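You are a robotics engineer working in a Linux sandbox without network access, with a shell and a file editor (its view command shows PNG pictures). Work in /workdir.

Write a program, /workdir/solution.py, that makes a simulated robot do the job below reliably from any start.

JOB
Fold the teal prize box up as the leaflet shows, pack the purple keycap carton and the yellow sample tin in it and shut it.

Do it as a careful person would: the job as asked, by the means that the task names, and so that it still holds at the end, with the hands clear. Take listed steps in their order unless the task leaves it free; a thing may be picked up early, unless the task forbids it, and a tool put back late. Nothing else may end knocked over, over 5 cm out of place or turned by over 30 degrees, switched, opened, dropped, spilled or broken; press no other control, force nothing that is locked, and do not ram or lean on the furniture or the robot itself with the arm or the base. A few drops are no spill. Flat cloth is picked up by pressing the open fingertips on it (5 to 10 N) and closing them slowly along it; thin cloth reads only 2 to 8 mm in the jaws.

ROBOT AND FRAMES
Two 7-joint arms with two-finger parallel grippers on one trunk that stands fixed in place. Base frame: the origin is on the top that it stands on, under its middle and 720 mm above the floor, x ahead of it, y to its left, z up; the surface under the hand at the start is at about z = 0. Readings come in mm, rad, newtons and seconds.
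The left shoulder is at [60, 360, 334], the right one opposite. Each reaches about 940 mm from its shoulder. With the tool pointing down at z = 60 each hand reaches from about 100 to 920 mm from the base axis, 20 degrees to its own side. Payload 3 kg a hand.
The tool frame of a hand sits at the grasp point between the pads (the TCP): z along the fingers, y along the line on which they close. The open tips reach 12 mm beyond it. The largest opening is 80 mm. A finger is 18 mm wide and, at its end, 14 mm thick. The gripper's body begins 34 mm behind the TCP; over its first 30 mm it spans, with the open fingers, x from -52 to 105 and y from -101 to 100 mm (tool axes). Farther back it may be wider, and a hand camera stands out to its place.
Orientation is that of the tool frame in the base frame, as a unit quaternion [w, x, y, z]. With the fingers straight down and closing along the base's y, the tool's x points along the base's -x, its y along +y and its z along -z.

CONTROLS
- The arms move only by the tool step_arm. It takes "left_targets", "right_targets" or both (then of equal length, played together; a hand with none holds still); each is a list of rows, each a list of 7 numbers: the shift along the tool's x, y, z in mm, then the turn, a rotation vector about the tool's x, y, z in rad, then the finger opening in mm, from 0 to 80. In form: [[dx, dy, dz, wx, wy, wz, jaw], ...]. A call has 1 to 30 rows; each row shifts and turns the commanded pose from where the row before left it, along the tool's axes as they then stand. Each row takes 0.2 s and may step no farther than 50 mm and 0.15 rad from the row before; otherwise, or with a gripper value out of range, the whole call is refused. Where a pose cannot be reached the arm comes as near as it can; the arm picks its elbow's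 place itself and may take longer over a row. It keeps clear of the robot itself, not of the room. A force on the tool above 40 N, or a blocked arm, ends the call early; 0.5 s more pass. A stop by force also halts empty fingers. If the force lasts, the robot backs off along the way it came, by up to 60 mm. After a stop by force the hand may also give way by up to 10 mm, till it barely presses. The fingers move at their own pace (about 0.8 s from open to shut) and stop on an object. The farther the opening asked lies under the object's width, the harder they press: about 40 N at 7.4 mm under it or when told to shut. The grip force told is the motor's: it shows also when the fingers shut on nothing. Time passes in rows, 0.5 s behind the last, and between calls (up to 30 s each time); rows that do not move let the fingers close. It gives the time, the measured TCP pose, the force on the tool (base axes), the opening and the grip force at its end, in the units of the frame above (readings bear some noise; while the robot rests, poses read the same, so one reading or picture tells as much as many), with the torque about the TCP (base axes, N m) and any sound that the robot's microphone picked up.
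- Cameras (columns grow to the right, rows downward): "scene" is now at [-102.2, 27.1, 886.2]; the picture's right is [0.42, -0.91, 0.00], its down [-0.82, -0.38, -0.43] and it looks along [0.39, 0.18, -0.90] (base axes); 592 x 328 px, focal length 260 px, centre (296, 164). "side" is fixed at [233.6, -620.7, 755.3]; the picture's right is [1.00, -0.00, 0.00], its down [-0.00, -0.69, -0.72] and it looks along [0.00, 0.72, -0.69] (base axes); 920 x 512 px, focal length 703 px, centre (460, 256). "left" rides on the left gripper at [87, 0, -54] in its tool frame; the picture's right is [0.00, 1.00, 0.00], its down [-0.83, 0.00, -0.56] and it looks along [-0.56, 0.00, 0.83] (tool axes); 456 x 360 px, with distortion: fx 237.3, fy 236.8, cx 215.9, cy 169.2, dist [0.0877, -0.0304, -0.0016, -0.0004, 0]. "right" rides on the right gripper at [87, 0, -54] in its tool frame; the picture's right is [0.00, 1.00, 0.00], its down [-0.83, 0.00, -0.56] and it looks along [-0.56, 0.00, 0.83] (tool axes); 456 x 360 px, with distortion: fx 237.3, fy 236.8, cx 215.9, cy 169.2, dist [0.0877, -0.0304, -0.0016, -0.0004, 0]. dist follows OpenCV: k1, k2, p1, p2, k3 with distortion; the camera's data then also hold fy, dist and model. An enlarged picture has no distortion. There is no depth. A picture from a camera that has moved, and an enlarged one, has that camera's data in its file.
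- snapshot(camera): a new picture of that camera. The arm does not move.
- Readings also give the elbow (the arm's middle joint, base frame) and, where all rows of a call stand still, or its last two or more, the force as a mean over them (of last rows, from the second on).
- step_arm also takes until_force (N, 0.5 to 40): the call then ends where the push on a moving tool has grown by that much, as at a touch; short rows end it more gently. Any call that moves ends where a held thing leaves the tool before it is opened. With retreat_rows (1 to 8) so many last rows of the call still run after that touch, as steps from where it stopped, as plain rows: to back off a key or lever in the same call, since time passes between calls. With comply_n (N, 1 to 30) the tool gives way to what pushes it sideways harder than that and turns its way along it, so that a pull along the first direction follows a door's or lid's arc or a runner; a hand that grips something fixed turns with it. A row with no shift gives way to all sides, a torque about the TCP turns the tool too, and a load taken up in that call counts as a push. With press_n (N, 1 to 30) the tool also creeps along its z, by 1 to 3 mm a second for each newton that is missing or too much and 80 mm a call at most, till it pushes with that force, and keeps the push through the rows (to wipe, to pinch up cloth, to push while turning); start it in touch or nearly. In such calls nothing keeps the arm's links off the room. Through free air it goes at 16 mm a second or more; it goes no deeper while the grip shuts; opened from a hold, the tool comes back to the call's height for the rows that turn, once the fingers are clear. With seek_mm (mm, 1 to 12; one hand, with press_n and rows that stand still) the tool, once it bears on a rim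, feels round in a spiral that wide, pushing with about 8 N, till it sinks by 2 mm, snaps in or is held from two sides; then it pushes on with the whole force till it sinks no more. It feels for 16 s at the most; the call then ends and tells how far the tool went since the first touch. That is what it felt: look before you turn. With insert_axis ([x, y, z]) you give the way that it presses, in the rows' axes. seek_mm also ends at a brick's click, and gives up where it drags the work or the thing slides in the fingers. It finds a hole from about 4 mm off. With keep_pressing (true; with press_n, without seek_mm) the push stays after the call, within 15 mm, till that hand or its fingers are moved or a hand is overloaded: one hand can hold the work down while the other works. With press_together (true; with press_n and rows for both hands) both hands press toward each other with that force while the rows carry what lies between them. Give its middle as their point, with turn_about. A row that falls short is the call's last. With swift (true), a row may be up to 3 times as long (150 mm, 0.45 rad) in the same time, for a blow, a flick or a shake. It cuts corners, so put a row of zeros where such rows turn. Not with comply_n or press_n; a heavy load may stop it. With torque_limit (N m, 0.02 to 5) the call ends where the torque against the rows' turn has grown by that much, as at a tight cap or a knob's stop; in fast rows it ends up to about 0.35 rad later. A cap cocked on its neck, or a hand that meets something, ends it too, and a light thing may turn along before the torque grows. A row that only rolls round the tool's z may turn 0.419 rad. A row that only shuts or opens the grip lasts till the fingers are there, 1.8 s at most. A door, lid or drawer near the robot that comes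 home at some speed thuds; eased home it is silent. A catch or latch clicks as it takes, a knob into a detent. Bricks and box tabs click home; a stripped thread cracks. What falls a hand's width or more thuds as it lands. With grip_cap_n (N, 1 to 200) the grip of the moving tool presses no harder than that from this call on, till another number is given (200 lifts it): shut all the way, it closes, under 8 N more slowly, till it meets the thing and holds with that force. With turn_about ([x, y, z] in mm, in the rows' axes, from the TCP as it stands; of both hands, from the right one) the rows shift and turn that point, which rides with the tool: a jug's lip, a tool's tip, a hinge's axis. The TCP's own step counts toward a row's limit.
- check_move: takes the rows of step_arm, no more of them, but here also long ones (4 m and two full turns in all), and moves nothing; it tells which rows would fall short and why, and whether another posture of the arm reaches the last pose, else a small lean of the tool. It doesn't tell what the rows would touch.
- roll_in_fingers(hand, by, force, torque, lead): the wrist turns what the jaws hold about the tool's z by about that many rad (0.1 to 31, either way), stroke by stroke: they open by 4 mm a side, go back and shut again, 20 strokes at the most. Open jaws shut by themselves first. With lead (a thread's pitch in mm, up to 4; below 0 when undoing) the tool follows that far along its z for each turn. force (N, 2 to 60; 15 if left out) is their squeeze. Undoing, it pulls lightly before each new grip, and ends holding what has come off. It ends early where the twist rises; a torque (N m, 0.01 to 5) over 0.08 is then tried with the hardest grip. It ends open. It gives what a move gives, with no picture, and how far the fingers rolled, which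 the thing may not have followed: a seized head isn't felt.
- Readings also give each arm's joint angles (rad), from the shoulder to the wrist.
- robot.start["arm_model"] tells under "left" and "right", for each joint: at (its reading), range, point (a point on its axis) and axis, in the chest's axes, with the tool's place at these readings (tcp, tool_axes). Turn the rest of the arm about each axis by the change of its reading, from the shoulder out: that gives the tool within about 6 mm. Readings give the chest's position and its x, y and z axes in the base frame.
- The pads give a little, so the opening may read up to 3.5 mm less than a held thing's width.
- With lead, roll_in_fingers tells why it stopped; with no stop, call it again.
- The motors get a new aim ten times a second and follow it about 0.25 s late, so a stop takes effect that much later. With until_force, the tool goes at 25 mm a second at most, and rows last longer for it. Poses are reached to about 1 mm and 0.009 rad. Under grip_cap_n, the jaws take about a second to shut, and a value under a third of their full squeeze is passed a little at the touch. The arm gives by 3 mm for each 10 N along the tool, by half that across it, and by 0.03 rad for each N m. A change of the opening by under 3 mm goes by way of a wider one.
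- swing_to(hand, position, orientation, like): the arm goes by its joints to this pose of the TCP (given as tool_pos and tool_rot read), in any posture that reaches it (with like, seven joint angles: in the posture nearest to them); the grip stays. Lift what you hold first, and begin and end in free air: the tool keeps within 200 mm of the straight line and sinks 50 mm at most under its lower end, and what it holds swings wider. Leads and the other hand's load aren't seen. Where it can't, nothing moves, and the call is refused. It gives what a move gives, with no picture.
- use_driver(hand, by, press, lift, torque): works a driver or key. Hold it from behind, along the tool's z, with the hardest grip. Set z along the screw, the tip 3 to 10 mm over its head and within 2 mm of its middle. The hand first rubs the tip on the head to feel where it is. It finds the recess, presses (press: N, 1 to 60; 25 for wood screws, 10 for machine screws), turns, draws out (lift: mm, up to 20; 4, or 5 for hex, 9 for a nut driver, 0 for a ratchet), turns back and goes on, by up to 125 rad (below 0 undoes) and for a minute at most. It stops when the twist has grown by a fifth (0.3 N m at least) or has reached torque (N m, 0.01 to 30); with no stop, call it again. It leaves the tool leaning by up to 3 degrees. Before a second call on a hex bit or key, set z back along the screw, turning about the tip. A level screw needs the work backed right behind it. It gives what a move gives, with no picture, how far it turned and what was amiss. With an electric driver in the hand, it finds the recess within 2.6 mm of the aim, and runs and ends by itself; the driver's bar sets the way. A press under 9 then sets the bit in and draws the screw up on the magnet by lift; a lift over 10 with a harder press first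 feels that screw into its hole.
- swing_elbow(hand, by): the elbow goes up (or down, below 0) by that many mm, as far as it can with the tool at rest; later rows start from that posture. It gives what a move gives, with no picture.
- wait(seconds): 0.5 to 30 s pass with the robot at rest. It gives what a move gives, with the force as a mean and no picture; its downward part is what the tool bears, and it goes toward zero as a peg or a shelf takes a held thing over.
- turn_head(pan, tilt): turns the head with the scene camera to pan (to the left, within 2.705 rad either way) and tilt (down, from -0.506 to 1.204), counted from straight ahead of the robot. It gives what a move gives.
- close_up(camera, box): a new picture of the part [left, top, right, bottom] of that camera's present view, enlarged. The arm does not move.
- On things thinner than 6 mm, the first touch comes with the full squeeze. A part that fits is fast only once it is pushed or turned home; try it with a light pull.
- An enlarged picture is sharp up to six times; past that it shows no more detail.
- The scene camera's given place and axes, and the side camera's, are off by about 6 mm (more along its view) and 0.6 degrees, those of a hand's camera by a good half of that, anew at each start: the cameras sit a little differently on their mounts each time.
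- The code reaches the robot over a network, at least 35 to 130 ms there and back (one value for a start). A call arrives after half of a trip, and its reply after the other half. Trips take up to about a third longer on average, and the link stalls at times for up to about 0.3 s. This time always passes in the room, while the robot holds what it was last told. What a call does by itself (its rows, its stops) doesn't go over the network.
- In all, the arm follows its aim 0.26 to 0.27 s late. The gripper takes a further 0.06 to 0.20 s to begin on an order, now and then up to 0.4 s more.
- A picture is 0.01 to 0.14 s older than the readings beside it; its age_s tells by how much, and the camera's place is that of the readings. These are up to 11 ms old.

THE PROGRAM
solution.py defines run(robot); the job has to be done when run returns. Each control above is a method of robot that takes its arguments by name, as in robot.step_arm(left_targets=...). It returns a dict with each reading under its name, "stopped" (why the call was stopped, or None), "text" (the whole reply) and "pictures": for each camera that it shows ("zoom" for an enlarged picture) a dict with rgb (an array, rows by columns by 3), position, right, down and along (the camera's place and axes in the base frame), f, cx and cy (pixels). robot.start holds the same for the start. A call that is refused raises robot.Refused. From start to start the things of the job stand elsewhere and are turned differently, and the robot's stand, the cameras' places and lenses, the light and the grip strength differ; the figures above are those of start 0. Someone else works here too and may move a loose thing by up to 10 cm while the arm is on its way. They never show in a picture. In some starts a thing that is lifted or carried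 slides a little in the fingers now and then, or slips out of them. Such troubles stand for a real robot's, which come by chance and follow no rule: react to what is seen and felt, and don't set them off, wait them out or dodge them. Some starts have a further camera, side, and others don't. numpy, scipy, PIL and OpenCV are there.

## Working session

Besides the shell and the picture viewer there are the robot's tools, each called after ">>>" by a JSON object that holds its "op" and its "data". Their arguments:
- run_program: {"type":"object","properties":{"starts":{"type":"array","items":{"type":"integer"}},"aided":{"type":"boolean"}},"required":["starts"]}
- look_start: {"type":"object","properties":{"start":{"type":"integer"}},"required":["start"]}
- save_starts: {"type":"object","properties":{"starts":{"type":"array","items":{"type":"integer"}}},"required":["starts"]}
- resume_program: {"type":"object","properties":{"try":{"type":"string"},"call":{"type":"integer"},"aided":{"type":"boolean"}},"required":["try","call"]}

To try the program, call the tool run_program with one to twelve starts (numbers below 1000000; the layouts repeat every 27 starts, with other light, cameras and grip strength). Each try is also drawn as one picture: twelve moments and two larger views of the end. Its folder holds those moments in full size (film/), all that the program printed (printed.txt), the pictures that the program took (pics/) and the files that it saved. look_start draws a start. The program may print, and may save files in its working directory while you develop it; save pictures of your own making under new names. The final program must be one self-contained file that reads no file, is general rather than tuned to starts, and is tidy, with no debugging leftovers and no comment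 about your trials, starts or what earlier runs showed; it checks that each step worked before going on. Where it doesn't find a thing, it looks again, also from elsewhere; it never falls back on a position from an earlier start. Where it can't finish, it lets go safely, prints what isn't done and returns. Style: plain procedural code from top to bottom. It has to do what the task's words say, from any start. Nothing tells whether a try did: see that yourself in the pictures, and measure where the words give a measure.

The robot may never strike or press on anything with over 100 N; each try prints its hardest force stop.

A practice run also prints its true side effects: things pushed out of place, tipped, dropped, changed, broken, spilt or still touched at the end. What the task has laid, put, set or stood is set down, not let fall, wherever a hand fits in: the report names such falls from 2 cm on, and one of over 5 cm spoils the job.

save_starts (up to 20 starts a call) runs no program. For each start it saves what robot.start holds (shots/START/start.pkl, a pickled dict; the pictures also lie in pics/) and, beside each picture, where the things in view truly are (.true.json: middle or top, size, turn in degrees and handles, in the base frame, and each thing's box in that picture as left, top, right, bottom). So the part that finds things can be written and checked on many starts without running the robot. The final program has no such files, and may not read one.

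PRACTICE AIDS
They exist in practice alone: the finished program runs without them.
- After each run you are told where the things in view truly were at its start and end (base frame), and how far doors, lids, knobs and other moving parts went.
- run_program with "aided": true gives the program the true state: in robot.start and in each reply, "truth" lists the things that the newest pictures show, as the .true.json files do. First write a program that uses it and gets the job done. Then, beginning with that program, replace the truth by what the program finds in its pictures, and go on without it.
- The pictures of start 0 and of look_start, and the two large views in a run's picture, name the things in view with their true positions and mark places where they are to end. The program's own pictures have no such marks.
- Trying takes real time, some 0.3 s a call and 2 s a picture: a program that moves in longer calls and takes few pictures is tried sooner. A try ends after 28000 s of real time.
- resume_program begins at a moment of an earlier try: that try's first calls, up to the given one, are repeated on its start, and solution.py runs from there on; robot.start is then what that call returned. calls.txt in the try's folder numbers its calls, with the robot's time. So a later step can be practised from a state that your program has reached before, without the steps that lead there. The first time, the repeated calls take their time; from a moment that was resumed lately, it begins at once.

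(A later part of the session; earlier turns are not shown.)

View /workdir/tmp/a.png

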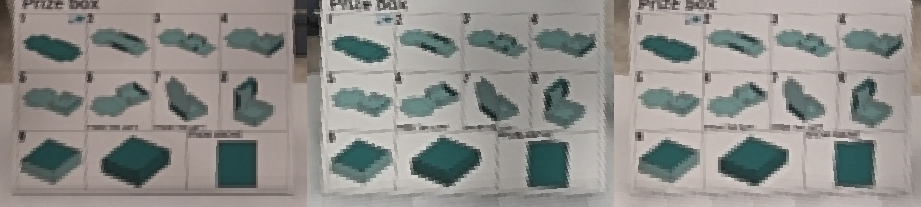

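>>> {"op": "run_program", "data": {"starts": [2,4,5,6,9,10,12,13,14,15,16,17]}}

```text
start 2: the program ran to its end; ended at 37 s after 25 calls; force stops 0; side effects: none; picture: runs/059_start2/film.png
truly, at the start (base frame, mm): teal prize box middle [318.0, 150.0, 2.0], turned 156.0 degrees; purple keycap carton middle [545.0, -109.0, 16.0], turned 114.0 degrees; teal prize box inside top [317.0, 148.0, 3.0], turned 156.0 degrees; yellow sample tin middle [511.0, -34.0, 16.0], turned 114.0 degrees; teal prize box left front ear middle [465.0, 197.0, 2.0], turned to -0.0 degrees (shut 90.0, open 0.0); teal prize box inner wall middle [383.0, 298.0, 2.0], turned to -0.0 degrees (shut 90.0, open 0.0); teal prize box wall top middle [371.0, 271.0, 2.0], turned to -0.0 degrees (shut 90.0, open 0.0); teal prize box front wall middle [359.0, 244.0, 2.0], turned to -0.0 degrees (shut 90.0, open 0.0); orange t-shirt middle [432.0, -301.0, 28.0]; teal prize box left side middle [424.0, 103.0, 2.0], turned to -0.0 degrees (shut 90.0, open 0.0); teal prize box right front ear middle [253.0, 290.0, 2.0], turned to -0.0 degrees (shut 90.0, open 0.0); prizes board middle [539.0, -68.0, 4.0], turned 114.0 degrees; teal prize box right side middle [211.0, 197.0, 2.0], turned to -0.0 degrees (shut 90.0, open 0.0); teal prize box left back ear middle [382.0, 9.0, 2.0], turned to 0.0 degrees (shut 90.0, open 0.0); teal prize box back wall middle [276.0, 55.0, 2.0], turned to -0.0 degrees (shut 90.0, open 0.0)
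truly, at the end (base frame, mm): teal prize box middle [318.0, 150.0, 2.0], turned 156.0 degrees; purple keycap carton middle [545.0, -109.0, 16.0], turned 114.0 degrees; teal prize box inside top [317.0, 148.0, 3.0], turned 156.0 degrees; yellow sample tin middle [511.0, -34.0, 16.0], turned 114.0 degrees
truly, parts that move: teal prize box left front ear turns from 90 (shut) to 0 (open) degrees: -0 at the start, -0 to -0 on the way, -0 at the end; teal prize box inner wall turns from 90 (shut) to 0 (open) degrees: -0 at the start, -0 to -0 on the way, -0 at the end; teal prize box wall top turns from 90 (shut) to 0 (open) degrees: -0 at the start, -0 to -0 on the way, -0 at the end; teal prize box front wall turns from 90 (shut) to 0 (open) degrees: -0 at the start, -0 to -0 on the way, -0 at the end; teal prize box left side turns from 90 (shut) to 0 (open) degrees: -0 at the start, -0 to -0 on the way, -0 at the end; teal prize box right front ear turns from 90 (shut) to 0 (open) degrees: -0 at the start, -0 to -0 on the way, -0 at the end; teal prize box right side turns from 90 (shut) to 0 (open) degrees: -0 at the start, -0 to -0 on the way, -0 at the end; teal prize box left back ear turns from 90 (shut) to 0 (open) degrees: 0 at the start, 0 to 0 on the way, 0 at the end
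real 01:12:38 33.228397369384766 1.702542101

start 4: the program ran to its end; ended at 35 s after 24 calls; force stops 0; side effects: none; picture: runs/059_start4/film.png
truly, at the start (base frame, mm): teal prize box middle [71.0, -196.0, 2.0], turned -91.0 degrees; purple keycap carton middle [84.0, 184.0, 16.0], turned -145.0 degrees; teal prize box inside top [73.0, -196.0, 3.0], turned -91.0 degrees; yellow sample tin middle [17.0, 137.0, 16.0], turned -145.0 degrees; leaflet middle [593.0, -145.0, 133.0], turned -89.0 degrees; teal t-shirt middle [556.0, -639.0, 28.0]; orange t-shirt middle [308.0, 318.0, 28.0]; teal prize box lid flap middle [366.0, -202.0, 2.0], turned to -0.0 degrees (shut 90.0, open 0.0); teal prize box right lid wing middle [274.0, -306.0, 2.0], turned to 0.0 degrees (shut 90.0, open 0.0); folded purple t-shirt middle [320.0, -631.0, 31.0], turned -89.0 degrees; folded purple t-shirt middle [314.0, -626.0, 10.0], turned -91.0 degrees; teal prize box left lid wing middle [278.0, -95.0, 2.0], turned to 0.0 degrees (shut 90.0, open 0.0)
truly, at the end (base frame, mm): teal prize box middle [71.0, -196.0, 2.0], turned -91.0 degrees; purple keycap carton middle [84.0, 184.0, 16.0], turned -145.0 degrees; teal prize box inside top [73.0, -196.0, 3.0], turned -91.0 degrees; yellow sample tin middle [17.0, 137.0, 16.0], turned -145.0 degrees; teal t-shirt middle [556.0, -639.0, 28.0]; folded purple t-shirt middle [320.0, -631.0, 31.0], turned -89.0 degrees; folded purple t-shirt middle [314.0, -626.0, 10.0], turned -91.0 degrees
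truly, parts that move: teal prize box lid flap turns from 90 (shut) to 0 (open) degrees: -0 at the start, -0 to -0 on the way, -0 at the end; teal prize box right lid wing turns from 90 (shut) to 0 (open) degrees: 0 at the start, 0 to 0 on the way, 0 at the end; teal prize box left lid wing turns from 90 (shut) to 0 (open) degrees: 0 at the start, 0 to 0 on the way, 0 at the end
real 01:13:03 34.50942134857178 1.365314082

start 5: the program ran to its end; ended at 37 s after 24 calls; force stops 0; side effects: none; picture: runs/059_start5/film.png
truly, at the start (base frame, mm): teal prize box middle [57.0, -174.0, 2.0], turned -91.0 degrees; purple keycap carton middle [52.0, 176.0, 16.0], turned 4.0 degrees; teal prize box inside top [59.0, -174.0, 3.0], turned -91.0 degrees; yellow sample tin middle [134.0, 181.0, 16.0], turned 4.0 degrees; leaflet middle [588.0, -118.0, 133.0], turned -93.0 degrees; folded purple t-shirt middle [321.0, -631.0, 31.0], turned -89.0 degrees; folded purple t-shirt middle [314.0, -626.0, 10.0], turned -91.0 degrees; teal t-shirt middle [556.0, -639.0, 28.0]; teal prize box lid flap middle [352.0, -179.0, 2.0], turned to -0.0 degrees (shut 90.0, open 0.0); teal prize box right lid wing middle [260.0, -282.0, 2.0], turned to 0.0 degrees (shut 90.0, open 0.0); teal prize box left lid wing middle [263.0, -72.0, 2.0], turned to 0.0 degrees (shut 90.0, open 0.0); teal prize box right back ear middle [158.0, -292.0, 2.0], turned to 0.0 degrees (shut 90.0, open 0.0); teal prize box lid middle [258.0, -177.0, 2.0], turned to -0.0 degrees (shut 90.0, open 0.0)
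truly, at the end (base frame, mm): teal prize box middle [57.0, -174.0, 2.0], turned -91.0 degrees; purple keycap carton middle [52.0, 176.0, 16.0], turned 4.0 degrees; teal prize box inside top [59.0, -174.0, 3.0], turned -91.0 degrees; yellow sample tin middle [134.0, 181.0, 16.0], turned 4.0 degrees; teal t-shirt middle [556.0, -639.0, 28.0]; folded purple t-shirt middle [321.0, -631.0, 31.0], turned -89.0 degrees; folded purple t-shirt middle [314.0, -626.0, 10.0], turned -91.0 degrees
truly, parts that move: teal prize box lid flap turns from 90 (shut) to 0 (open) degrees: -0 at the start, -0 to -0 on the way, -0 at the end; teal prize box right lid wing turns from 90 (shut) to 0 (open) degrees: 0 at the start, 0 to 0 on the way, 0 at the end; teal prize box left lid wing turns from 90 (shut) to 0 (open) degrees: 0 at the start, 0 to 0 on the way, 0 at the end; teal prize box right back ear turns from 90 (shut) to 0 (open) degrees: 0 at the start, 0 to 0 on the way, 0 at the end; teal prize box lid turns from 90 (shut) to 0 (open) degrees: -0 at the start, -0 to -0 on the way, -0 at the end
real 01:12:34 31.478493452072144 1.526531434

start 6: the program ran to its end; ended at 36 s after 24 calls; force stops 0; side effects: none; picture: runs/059_start6/film.png
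truly, at the start (base frame, mm): teal prize box middle [197.0, 172.0, 2.0], turned 144.0 degrees; purple keycap carton middle [399.0, 31.0, 16.0], turned -42.0 degrees; teal prize box inside top [196.0, 171.0, 3.0], turned 144.0 degrees; yellow sample tin middle [461.0, -23.0, 16.0], turned -42.0 degrees; prizes board middle [421.0, -4.0, 4.0], turned -42.0 degrees; orange t-shirt middle [361.0, -231.0, 28.0]; teal prize box inner wall middle [293.0, 303.0, 2.0], turned to 0.0 degrees (shut 90.0, open 0.0); teal prize box left front ear middle [351.0, 186.0, 2.0], turned to -0.0 degrees (shut 90.0, open 0.0); teal prize box left side middle [290.0, 103.0, 2.0], turned to -0.0 degrees (shut 90.0, open 0.0); teal prize box wall top middle [276.0, 279.0, 2.0], turned to 0.0 degrees (shut 90.0, open 0.0); teal prize box front wall middle [258.0, 255.0, 2.0], turned to -0.0 degrees (shut 90.0, open 0.0); teal prize box left back ear middle [229.0, 21.0, 2.0], turned to 0.0 degrees (shut 90.0, open 0.0)
truly, at the end (base frame, mm): teal prize box middle [197.0, 172.0, 2.0], turned 144.0 degrees; purple keycap carton middle [399.0, 31.0, 16.0], turned -42.0 degrees; teal prize box inside top [196.0, 171.0, 3.0], turned 144.0 degrees; yellow sample tin middle [461.0, -23.0, 16.0], turned -42.0 degrees
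truly, parts that move: teal prize box inner wall turns from 90 (shut) to 0 (open) degrees: 0 at the start, 0 to 0 on the way, 0 at the end; teal prize box left front ear turns from 90 (shut) to 0 (open) degrees: -0 at the start, -0 to -0 on the way, -0 at the end; teal prize box left side turns from 90 (shut) to 0 (open) degrees: -0 at the start, -0 to -0 on the way, -0 at the end; teal prize box wall top turns from 90 (shut) to 0 (open) degrees: 0 at the start, 0 to 0 on the way, 0 at the end; teal prize box front wall turns from 90 (shut) to 0 (open) degrees: -0 at the start, -0 to -0 on the way, -0 at the end; teal prize box left back ear turns from 90 (shut) to 0 (open) degrees: 0 at the start, 0 to 0 on the way, 0 at the end
real 01:12:33 29.53503704071045 1.518355871

start 9: the program ran to its end; ended at 39 s after 25 calls; force stops 0; side effects: none; picture: runs/059_start9/film.png
truly, at the start (base frame, mm): teal prize box middle [263.0, -258.0, 2.0], turned -147.0 degrees; purple keycap carton middle [168.0, 144.0, 16.0], turned 167.0 degrees; teal prize box inside top [264.0, -260.0, 3.0], turned -147.0 degrees; yellow sample tin middle [89.0, 163.0, 16.0], turned 167.0 degrees; teal prize box left lid wing middle [463.0, -373.0, 2.0], turned to 0.0 degrees (shut 90.0, open 0.0); teal prize box lid flap middle [423.0, -506.0, 2.0], turned to -0.0 degrees (shut 90.0, open 0.0); teal prize box lid middle [372.0, -428.0, 2.0], turned to 0.0 degrees (shut 90.0, open 0.0); leaflet middle [593.0, -135.0, 133.0], turned -97.0 degrees; teal prize box left back ear middle [416.0, -282.0, 2.0], turned to 0.0 degrees (shut 90.0, open 0.0); teal prize box back wall middle [319.0, -345.0, 2.0], turned to 0.0 degrees (shut 90.0, open 0.0); teal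 prize box right lid wing middle [286.0, -487.0, 2.0], turned to 0.0 degrees (shut 90.0, open 0.0); folded purple t-shirt middle [371.0, -681.0, 31.0], turned -89.0 degrees; teal t-shirt middle [606.0, -689.0, 28.0]; folded purple t-shirt middle [364.0, -676.0, 10.0], turned -91.0 degrees; teal prize box right back ear middle [221.0, -407.0, 2.0], turned to 0.0 degrees (shut 90.0, open 0.0); teal prize box left side middle [361.0, -196.0, 2.0], turned to -0.0 degrees (shut 90.0, open 0.0)
truly, at the end (base frame, mm): teal prize box middle [263.0, -258.0, 2.0], turned -147.0 degrees; purple keycap carton middle [168.0, 144.0, 16.0], turned 167.0 degrees; teal prize box inside top [264.0, -260.0, 3.0], turned -147.0 degrees; yellow sample tin middle [89.0, 163.0, 16.0], turned 167.0 degrees; folded purple t-shirt middle [371.0, -681.0, 31.0], turned -89.0 degrees; folded purple t-shirt middle [364.0, -676.0, 10.0], turned -91.0 degrees; teal t-shirt middle [606.0, -689.0, 28.0]; teal prize box lid flap middle [423.0, -506.0, 2.0], turned to -0.0 degrees (shut 90.0, open 0.0); teal prize box lid middle [372.0, -428.0, 2.0], turned to 0.0 degrees (shut 90.0, open 0.0)
truly, parts that move: teal prize box left lid wing turns from 90 (shut) to 0 (open) degrees: 0 at the start, 0 to 0 on the way, 0 at the end; teal prize box lid flap turns from 90 (shut) to 0 (open) degrees: -0 at the start, -0 to -0 on the way, -0 at the end; teal prize box lid turns from 90 (shut) to 0 (open) degrees: 0 at the start, 0 to 0 on the way, 0 at the end; teal prize box left back ear turns from 90 (shut) to 0 (open) degrees: 0 at the start, 0 to 0 on the way, 0 at the end; teal prize box back wall turns from 90 (shut) to 0 (open) degrees: 0 at the start, 0 to 0 on the way, 0 at the end; teal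 prize box right lid wing turns from 90 (shut) to 0 (open) degrees: 0 at the start, 0 to 0 on the way, 0 at the end; teal prize box right back ear turns from 90 (shut) to 0 (open) degrees: 0 at the start, 0 to 0 on the way, 0 at the end; teal prize box left side turns from 90 (shut) to 0 (open) degrees: -0 at the start, -0 to -0 on the way, -0 at the end
real 01:12:32 33.10952615737915 1.613780167

start 10: the program ran to its end; ended at 38 s after 25 calls; force stops 0; side effects: none; picture: runs/059_start10/film.png
truly, at the start (base frame, mm): teal prize box middle [97.0, -170.0, 2.0], turned -103.0 degrees; purple keycap carton middle [42.0, 192.0, 16.0], turned 11.0 degrees; teal prize box inside top [99.0, -170.0, 3.0], turned -103.0 degrees; yellow sample tin middle [122.0, 207.0, 16.0], turned 11.0 degrees; leaflet middle [617.0, -123.0, 133.0], turned -86.0 degrees; teal prize box lid flap middle [384.0, -236.0, 2.0], turned to -0.0 degrees (shut 90.0, open 0.0); teal prize box right lid wing middle [273.0, -319.0, 2.0], turned to 0.0 degrees (shut 90.0, open 0.0); teal prize box lid middle [293.0, -215.0, 2.0], turned to -0.0 degrees (shut 90.0, open 0.0); teal prize box left lid wing middle [320.0, -114.0, 2.0], turned to 0.0 degrees (shut 90.0, open 0.0); teal t-shirt middle [606.0, -689.0, 28.0]; orange t-shirt middle [358.0, 269.0, 28.0]
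truly, at the end (base frame, mm): teal prize box middle [97.0, -170.0, 2.0], turned -103.0 degrees; purple keycap carton middle [42.0, 192.0, 16.0], turned 11.0 degrees; teal prize box inside top [99.0, -170.0, 3.0], turned -103.0 degrees; yellow sample tin middle [122.0, 207.0, 16.0], turned 11.0 degrees; folded purple t-shirt middle [371.0, -681.0, 31.0], turned -89.0 degrees; folded purple t-shirt middle [364.0, -676.0, 10.0], turned -91.0 degrees; teal t-shirt middle [606.0, -689.0, 28.0]
truly, parts that move: teal prize box lid flap turns from 90 (shut) to 0 (open) degrees: -0 at the start, -0 to -0 on the way, -0 at the end; teal prize box right lid wing turns from 90 (shut) to 0 (open) degrees: 0 at the start, 0 to 0 on the way, 0 at the end; teal prize box lid turns from 90 (shut) to 0 (open) degrees: -0 at the start, -0 to -0 on the way, -0 at the end; teal prize box left lid wing turns from 90 (shut) to 0 (open) degrees: 0 at the start, 0 to 0 on the way, 0 at the end
real 01:12:56 36.95194625854492 1.806041393

start 12: the program ran to its end; ended at 38 s after 24 calls; force stops 0; side effects: none; picture: runs/059_start12/film.png
truly, at the start (base frame, mm): teal prize box middle [190.0, -155.0, 2.0], turned -60.0 degrees; purple keycap carton middle [29.0, 187.0, 16.0], turned 18.0 degrees; teal prize box inside top [192.0, -154.0, 3.0], turned -60.0 degrees; yellow sample tin middle [107.0, 211.0, 16.0], turned 18.0 degrees; leaflet middle [648.0, -129.0, 133.0], turned -90.0 degrees; teal prize box right lid wing middle [420.0, -145.0, 2.0], turned to 0.0 degrees (shut 90.0, open 0.0); teal prize box right back ear middle [337.0, -205.0, 2.0], turned to 0.0 degrees (shut 90.0, open 0.0); teal t-shirt middle [606.0, -589.0, 28.0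]; folded purple t-shirt middle [371.0, -581.0, 31.0], turned -89.0 degrees; teal prize box lid flap middle [446.0, -9.0, 2.0], turned to -0.0 degrees (shut 90.0, open 0.0); folded purple t-shirt middle [364.0, -576.0, 10.0], turned -91.0 degrees; teal prize box right side middle [248.0, -256.0, 2.0], turned to -0.0 degrees (shut 90.0, open 0.0); teal prize box lid middle [365.0, -55.0, 2.0], turned to 0.0 degrees (shut 90.0, open 0.0); teal prize box back wall middle [280.0, -104.0, 2.0], turned to 0.0 degrees (shut 90.0, open 0.0); teal prize box right front ear middle [159.0, -306.0, 2.0], turned to -0.0 degrees (shut 90.0, open 0.0); orange t-shirt middle [358.0, 369.0, 28.0]
truly, at the end (base frame, mm): teal prize box middle [190.0, -155.0, 2.0], turned -60.0 degrees; purple keycap carton middle [29.0, 187.0, 16.0], turned 18.0 degrees; teal prize box inside top [192.0, -154.0, 3.0], turned -60.0 degrees; yellow sample tin middle [107.0, 211.0, 16.0], turned 18.0 degrees; folded purple t-shirt middle [371.0, -581.0, 31.0], turned -89.0 degrees; folded purple t-shirt middle [364.0, -576.0, 10.0], turned -91.0 degrees; teal t-shirt middle [606.0, -589.0, 28.0]
truly, parts that move: teal prize box right lid wing turns from 90 (shut) to 0 (open) degrees: 0 at the start, 0 to 0 on the way, 0 at the end; teal prize box right back ear turns from 90 (shut) to 0 (open) degrees: 0 at the start, 0 to 0 on the way, 0 at the end; teal prize box lid flap turns from 90 (shut) to 0 (open) degrees: -0 at the start, -0 to -0 on the way, -0 at the end; teal prize box right side turns from 90 (shut) to 0 (open) degrees: -0 at the start, -0 to -0 on the way, -0 at the end; teal prize box lid turns from 90 (shut) to 0 (open) degrees: 0 at the start, 0 to 0 on the way, 0 at the end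; teal prize box back wall turns from 90 (shut) to 0 (open) degrees: 0 at the start, 0 to 0 on the way, 0 at the end; teal prize box right front ear turns from 90 (shut) to 0 (open) degrees: -0 at the start, -0 to -0 on the way, -0 at the end
real 01:13:18 34.80951452255249 1.472157368

start 13: the program ran to its end; ended at 36 s after 24 calls; force stops 0; side effects: none; picture: runs/059_start13/film.png
truly, at the start (base frame, mm): teal prize box middle [217.0, -172.0, 2.0], turned 167.0 degrees; purple keycap carton middle [123.0, 97.0, 16.0], turned 75.0 degrees; teal prize box inside top [216.0, -174.0, 3.0], turned 167.0 degrees; yellow sample tin middle [144.0, 177.0, 16.0], turned 75.0 degrees; leaflet middle [609.0, -193.0, 133.0], turned -86.0 degrees; teal prize box left back ear middle [306.0, -299.0, 2.0], turned to 0.0 degrees (shut 90.0, open 0.0); teal prize box left lid wing middle [272.0, -395.0, 2.0], turned to 0.0 degrees (shut 90.0, open 0.0); teal prize box left front ear middle [354.0, -99.0, 2.0], turned to -0.0 degrees (shut 90.0, open 0.0); teal prize box left side middle [330.0, -199.0, 2.0], turned to -0.0 degrees (shut 90.0, open 0.0); orange t-shirt middle [358.0, 269.0, 28.0]; teal prize box back wall middle [193.0, -273.0, 2.0], turned to 0.0 degrees (shut 90.0, open 0.0); teal prize box lid middle [170.0, -368.0, 2.0], turned to 0.0 degrees (shut 90.0, open 0.0); teal prize box inner wall middle [255.0, -14.0, 2.0], turned to 0.0 degrees (shut 90.0, open 0.0); teal prize box lid flap middle [148.0, -459.0, 2.0], turned to -0.0 degrees (shut 90.0, open 0.0); teal prize box wall top middle [248.0, -43.0, 2.0], turned to 0.0 degrees (shut 90.0, open 0.0); folded purple t-shirt middle [371.0, -681.0, 31.0], turned -89.0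 degrees
truly, at the end (base frame, mm): teal prize box middle [217.0, -172.0, 2.0], turned 167.0 degrees; purple keycap carton middle [123.0, 97.0, 16.0], turned 75.0 degrees; teal prize box inside top [216.0, -174.0, 3.0], turned 167.0 degrees; yellow sample tin middle [144.0, 177.0, 16.0], turned 75.0 degrees; folded purple t-shirt middle [371.0, -681.0, 31.0], turned -89.0 degrees; folded purple t-shirt middle [364.0, -676.0, 10.0], turned -91.0 degrees; teal t-shirt middle [606.0, -689.0, 28.0]
truly, parts that move: teal prize box left back ear turns from 90 (shut) to 0 (open) degrees: 0 at the start, 0 to 0 on the way, 0 at the end; teal prize box left lid wing turns from 90 (shut) to 0 (open) degrees: 0 at the start, 0 to 0 on the way, 0 at the end; teal prize box left front ear turns from 90 (shut) to 0 (open) degrees: -0 at the start, -0 to -0 on the way, -0 at the end; teal prize box left side turns from 90 (shut) to 0 (open) degrees: -0 at the start, -0 to -0 on the way, -0 at the end; teal prize box back wall turns from 90 (shut) to 0 (open) degrees: 0 at the start, 0 to 0 on the way, 0 at the end; teal prize box lid turns from 90 (shut) to 0 (open) degrees: 0 at the start, 0 to 0 on the way, 0 at the end; teal prize box inner wall turns from 90 (shut) to 0 (open) degrees: 0 at the start, 0 to 0 on the way, 0 at the end; teal prize box lid flap turns from 90 (shut) to 0 (open) degrees: -0 at the start, -0 to -0 on the way, -0 at the end
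real 01:12:58 35.56732630729675 1.328211418

start 14: the program ran to its end; ended at 37 s after 25 calls; force stops 0; side effects: none; picture: runs/059_start14/film.png
truly, at the start (base frame, mm): teal prize box middle [191.0, -94.0, 2.0], turned -105.0 degrees; purple keycap carton middle [203.0, 224.0, 16.0], turned -96.0 degrees; teal prize box inside top [193.0, -94.0, 3.0], turned -105.0 degrees; yellow sample tin middle [194.0, 143.0, 16.0], turned -96.0 degrees; teal prize box lid flap middle [476.0, -170.0, 2.0], turned to -0.0 degrees (shut 90.0, open 0.0); leaflet middle [615.0, 3.0, 133.0], turned -89.0 degrees; teal prize box lid middle [386.0, -146.0, 2.0], turned to 0.0 degrees (shut 90.0, open 0.0); teal prize box right lid wing middle [362.0, -248.0, 2.0], turned to 0.0 degrees (shut 90.0, open 0.0); teal prize box left lid wing middle [416.0, -45.0, 2.0], turned to 0.0 degrees (shut 90.0, open 0.0); orange t-shirt middle [358.0, 419.0, 28.0]; teal t-shirt middle [606.0, -539.0, 28.0]; teal prize box back wall middle [291.0, -121.0, 2.0], turned to 0.0 degrees (shut 90.0, open 0.0); teal prize box right back ear middle [260.0, -233.0, 2.0], turned to 0.0 degrees (shut 90.0, open 0.0); folded purple t-shirt middle [371.0, -531.0, 31.0], turned -89.0 degrees
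truly, at the end (base frame, mm): teal prize box middle [191.0, -94.0, 2.0], turned -105.0 degrees; purple keycap carton middle [203.0, 224.0, 16.0], turned -96.0 degrees; teal prize box inside top [193.0, -94.0, 3.0], turned -105.0 degrees; yellow sample tin middle [194.0, 143.0, 16.0], turned -96.0 degrees; folded purple t-shirt middle [371.0, -531.0, 31.0], turned -89.0 degrees; folded purple t-shirt middle [364.0, -526.0, 10.0], turned -91.0 degrees; teal t-shirt middle [606.0, -539.0, 28.0]; orange t-shirt middle [358.0, 419.0, 28.0]
truly, parts that move: teal prize box lid flap turns from 90 (shut) to 0 (open) degrees: -0 at the start, -0 to -0 on the way, -0 at the end; teal prize box lid turns from 90 (shut) to 0 (open) degrees: 0 at the start, 0 to 0 on the way, 0 at the end; teal prize box right lid wing turns from 90 (shut) to 0 (open) degrees: 0 at the start, 0 to 0 on the way, 0 at the end; teal prize box left lid wing turns from 90 (shut) to 0 (open) degrees: 0 at the start, 0 to 0 on the way, 0 at the end; teal prize box back wall turns from 90 (shut) to 0 (open) degrees: 0 at the start, 0 to 0 on the way, 0 at the end; teal prize box right back ear turns from 90 (shut) to 0 (open) degrees: 0 at the start, 0 to 0 on the way, 0 at the end
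real 01:13:24 33.507543087005615 1.459859082

start 15: the program ran to its end; ended at 36 s after 24 calls; force stops 0; side effects: none; picture: runs/059_start15/film.png
truly, at the start (base frame, mm): teal prize box middle [64.0, -165.0, 2.0], turned -78.0 degrees; purple keycap carton middle [107.0, 136.0, 16.0], turned 160.0 degrees; teal prize box inside top [66.0, -165.0, 3.0], turned -78.0 degrees; yellow sample tin middle [31.0, 165.0, 16.0], turned 160.0 degrees; leaflet middle [596.0, -212.0, 133.0], turned -88.0 degrees; folded purple t-shirt middle [321.0, -631.0, 31.0], turned -89.0 degrees; teal prize box lid flap middle [352.0, -103.0, 2.0], turned to -0.0 degrees (shut 90.0, open 0.0); folded purple t-shirt middle [314.0, -626.0, 10.0], turned -91.0 degrees; teal prize box lid middle [261.0, -123.0, 2.0], turned to -0.0 degrees (shut 90.0, open 0.0); teal t-shirt middle [556.0, -639.0, 28.0]; teal prize box left lid wing middle [242.0, -19.0, 2.0], turned to 0.0 degrees (shut 90.0, open 0.0); teal prize box right lid wing middle [286.0, -225.0, 2.0], turned to 0.0 degrees (shut 90.0, open 0.0); teal prize box right back ear middle [189.0, -257.0, 2.0], turned to 0.0 degrees (shut 90.0, open 0.0); teal prize box back wall middle [165.0, -144.0, 2.0], turned to -0.0 degrees (shut 90.0, open 0.0); teal prize box left back ear middle [140.0, -30.0, 2.0], turned to 0.0 degrees (shut 90.0, open 0.0); teal prize box right side middle [89.0, -279.0, 2.0], turned to -0.0 degrees (shut 90.0, open 0.0)
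truly, at the end (base frame, mm): teal prize box middle [64.0, -165.0, 2.0], turned -78.0 degrees; purple keycap carton middle [107.0, 136.0, 16.0], turned 160.0 degrees; teal prize box inside top [66.0, -165.0, 3.0], turned -78.0 degrees; yellow sample tin middle [31.0, 165.0, 16.0], turned 160.0 degrees; teal t-shirt middle [556.0, -639.0, 28.0]; folded purple t-shirt middle [321.0, -631.0, 31.0], turned -89.0 degrees; folded purple t-shirt middle [314.0, -626.0, 10.0], turned -91.0 degrees
truly, parts that move: teal prize box lid flap turns from 90 (shut) to 0 (open) degrees: -0 at the start, -0 to -0 on the way, -0 at the end; teal prize box lid turns from 90 (shut) to 0 (open) degrees: -0 at the start, -0 to -0 on the way, -0 at the end; teal prize box left lid wing turns from 90 (shut) to 0 (open) degrees: 0 at the start, 0 to 0 on the way, 0 at the end; teal prize box right lid wing turns from 90 (shut) to 0 (open) degrees: 0 at the start, 0 to 0 on the way, 0 at the end; teal prize box right back ear turns from 90 (shut) to 0 (open) degrees: 0 at the start, 0 to 0 on the way, 0 at the end; teal prize box back wall turns from 90 (shut) to 0 (open) degrees: -0 at the start, -0 to -0 on the way, -0 at the end; teal prize box left back ear turns from 90 (shut) to 0 (open) degrees: 0 at the start, 0 to 0 on the way, 0 at the end; teal prize box right side turns from 90 (shut) to 0 (open) degrees: -0 at the start, -0 to -0 on the way, -0 at the end
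real 01:13:22 33.09047842025757 1.34864003

start 16: the program ran to its end; ended at 37 s after 24 calls; force stops 0; side effects: none; picture: runs/059_start16/film.png
truly, at the start (base frame, mm): teal prize box middle [211.0, -172.0, 2.0], turned 151.0 degrees; purple keycap carton middle [149.0, 150.0, 16.0], turned 94.0 degrees; teal prize box inside top [210.0, -174.0, 3.0], turned 151.0 degrees; yellow sample tin middle [144.0, 232.0, 16.0], turned 94.0 degrees; leaflet middle [600.0, -290.0, 133.0], turned -82.0 degrees; teal prize box left side middle [312.0, -229.0, 2.0], turned to -0.0 degrees (shut 90.0, open 0.0); teal prize box left front ear middle [362.0, -140.0, 2.0], turned to -0.0 degrees (shut 90.0, open 0.0); orange t-shirt middle [358.0, 269.0, 28.0]; teal prize box left back ear middle [262.0, -319.0, 2.0], turned to 0.0 degrees (shut 90.0, open 0.0)
truly, at the end (base frame, mm): teal prize box middle [211.0, -172.0, 2.0], turned 151.0 degrees; purple keycap carton middle [149.0, 150.0, 16.0], turned 94.0 degrees; teal prize box inside top [210.0, -174.0, 3.0], turned 151.0 degrees; yellow sample tin middle [144.0, 232.0, 16.0], turned 94.0 degrees; folded purple t-shirt middle [371.0, -681.0, 31.0], turned -89.0 degrees; folded purple t-shirt middle [364.0, -676.0, 10.0], turned -91.0 degrees; teal t-shirt middle [606.0, -689.0, 28.0]
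truly, parts that move: teal prize box left side turns from 90 (shut) to 0 (open) degrees: -0 at the start, -0 to -0 on the way, -0 at the end; teal prize box left front ear turns from 90 (shut) to 0 (open) degrees: -0 at the start, -0 to -0 on the way, -0 at the end; teal prize box left back ear turns from 90 (shut) to 0 (open) degrees: 0 at the start, 0 to 0 on the way, 0 at the end
real 01:12:55 37.659972190856934 1.900085276

start 17: the program ran to its end; ended at 36 s after 24 calls; force stops 0; side effects: none; picture: runs/059_start17/film.png
truly, at the start (base frame, mm): teal prize box middle [247.0, 205.0, 2.0], turned 159.0 degrees; purple keycap carton middle [533.0, -15.0, 16.0], turned -105.0 degrees; teal prize box inside top [246.0, 203.0, 3.0], turned 159.0 degrees; yellow sample tin middle [512.0, -95.0, 16.0], turned -105.0 degrees; orange t-shirt middle [432.0, -301.0, 28.0]; teal prize box left front ear middle [392.0, 258.0, 2.0], turned to -0.0 degrees (shut 90.0, open 0.0); teal prize box inner wall middle [306.0, 356.0, 2.0], turned to -0.0 degrees (shut 90.0, open 0.0); teal prize box wall top middle [295.0, 329.0, 2.0], turned to -0.0 degrees (shut 90.0, open 0.0); prizes board middle [511.0, -51.0, 4.0], turned -105.0 degrees; teal prize box left side middle [355.0, 163.0, 2.0], turned to -0.0 degrees (shut 90.0, open 0.0); teal prize box front wall middle [284.0, 301.0, 2.0], turned to -0.0 degrees (shut 90.0, open 0.0)
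truly, at the end (base frame, mm): teal prize box middle [247.0, 205.0, 2.0], turned 159.0 degrees; purple keycap carton middle [533.0, -15.0, 16.0], turned -105.0 degrees; teal prize box inside top [246.0, 203.0, 3.0], turned 159.0 degrees; yellow sample tin middle [512.0, -95.0, 16.0], turned -105.0 degrees
truly, parts that move: teal prize box left front ear turns from 90 (shut) to 0 (open) degrees: -0 at the start, -0 to -0 on the way, -0 at the end; teal prize box inner wall turns from 90 (shut) to 0 (open) degrees: -0 at the start, -0 to -0 on the way, -0 at the end; teal prize box wall top turns from 90 (shut) to 0 (open) degrees: -0 at the start, -0 to -0 on the way, -0 at the end; teal prize box left side turns from 90 (shut) to 0 (open) degrees: -0 at the start, -0 to -0 on the way, -0 at the end; teal prize box front wall turns from 90 (shut) to 0 (open) degrees: -0 at the start, -0 to -0 on the way, -0 at the end
real 01:13:32 30.81472897529602 1.604476205
```

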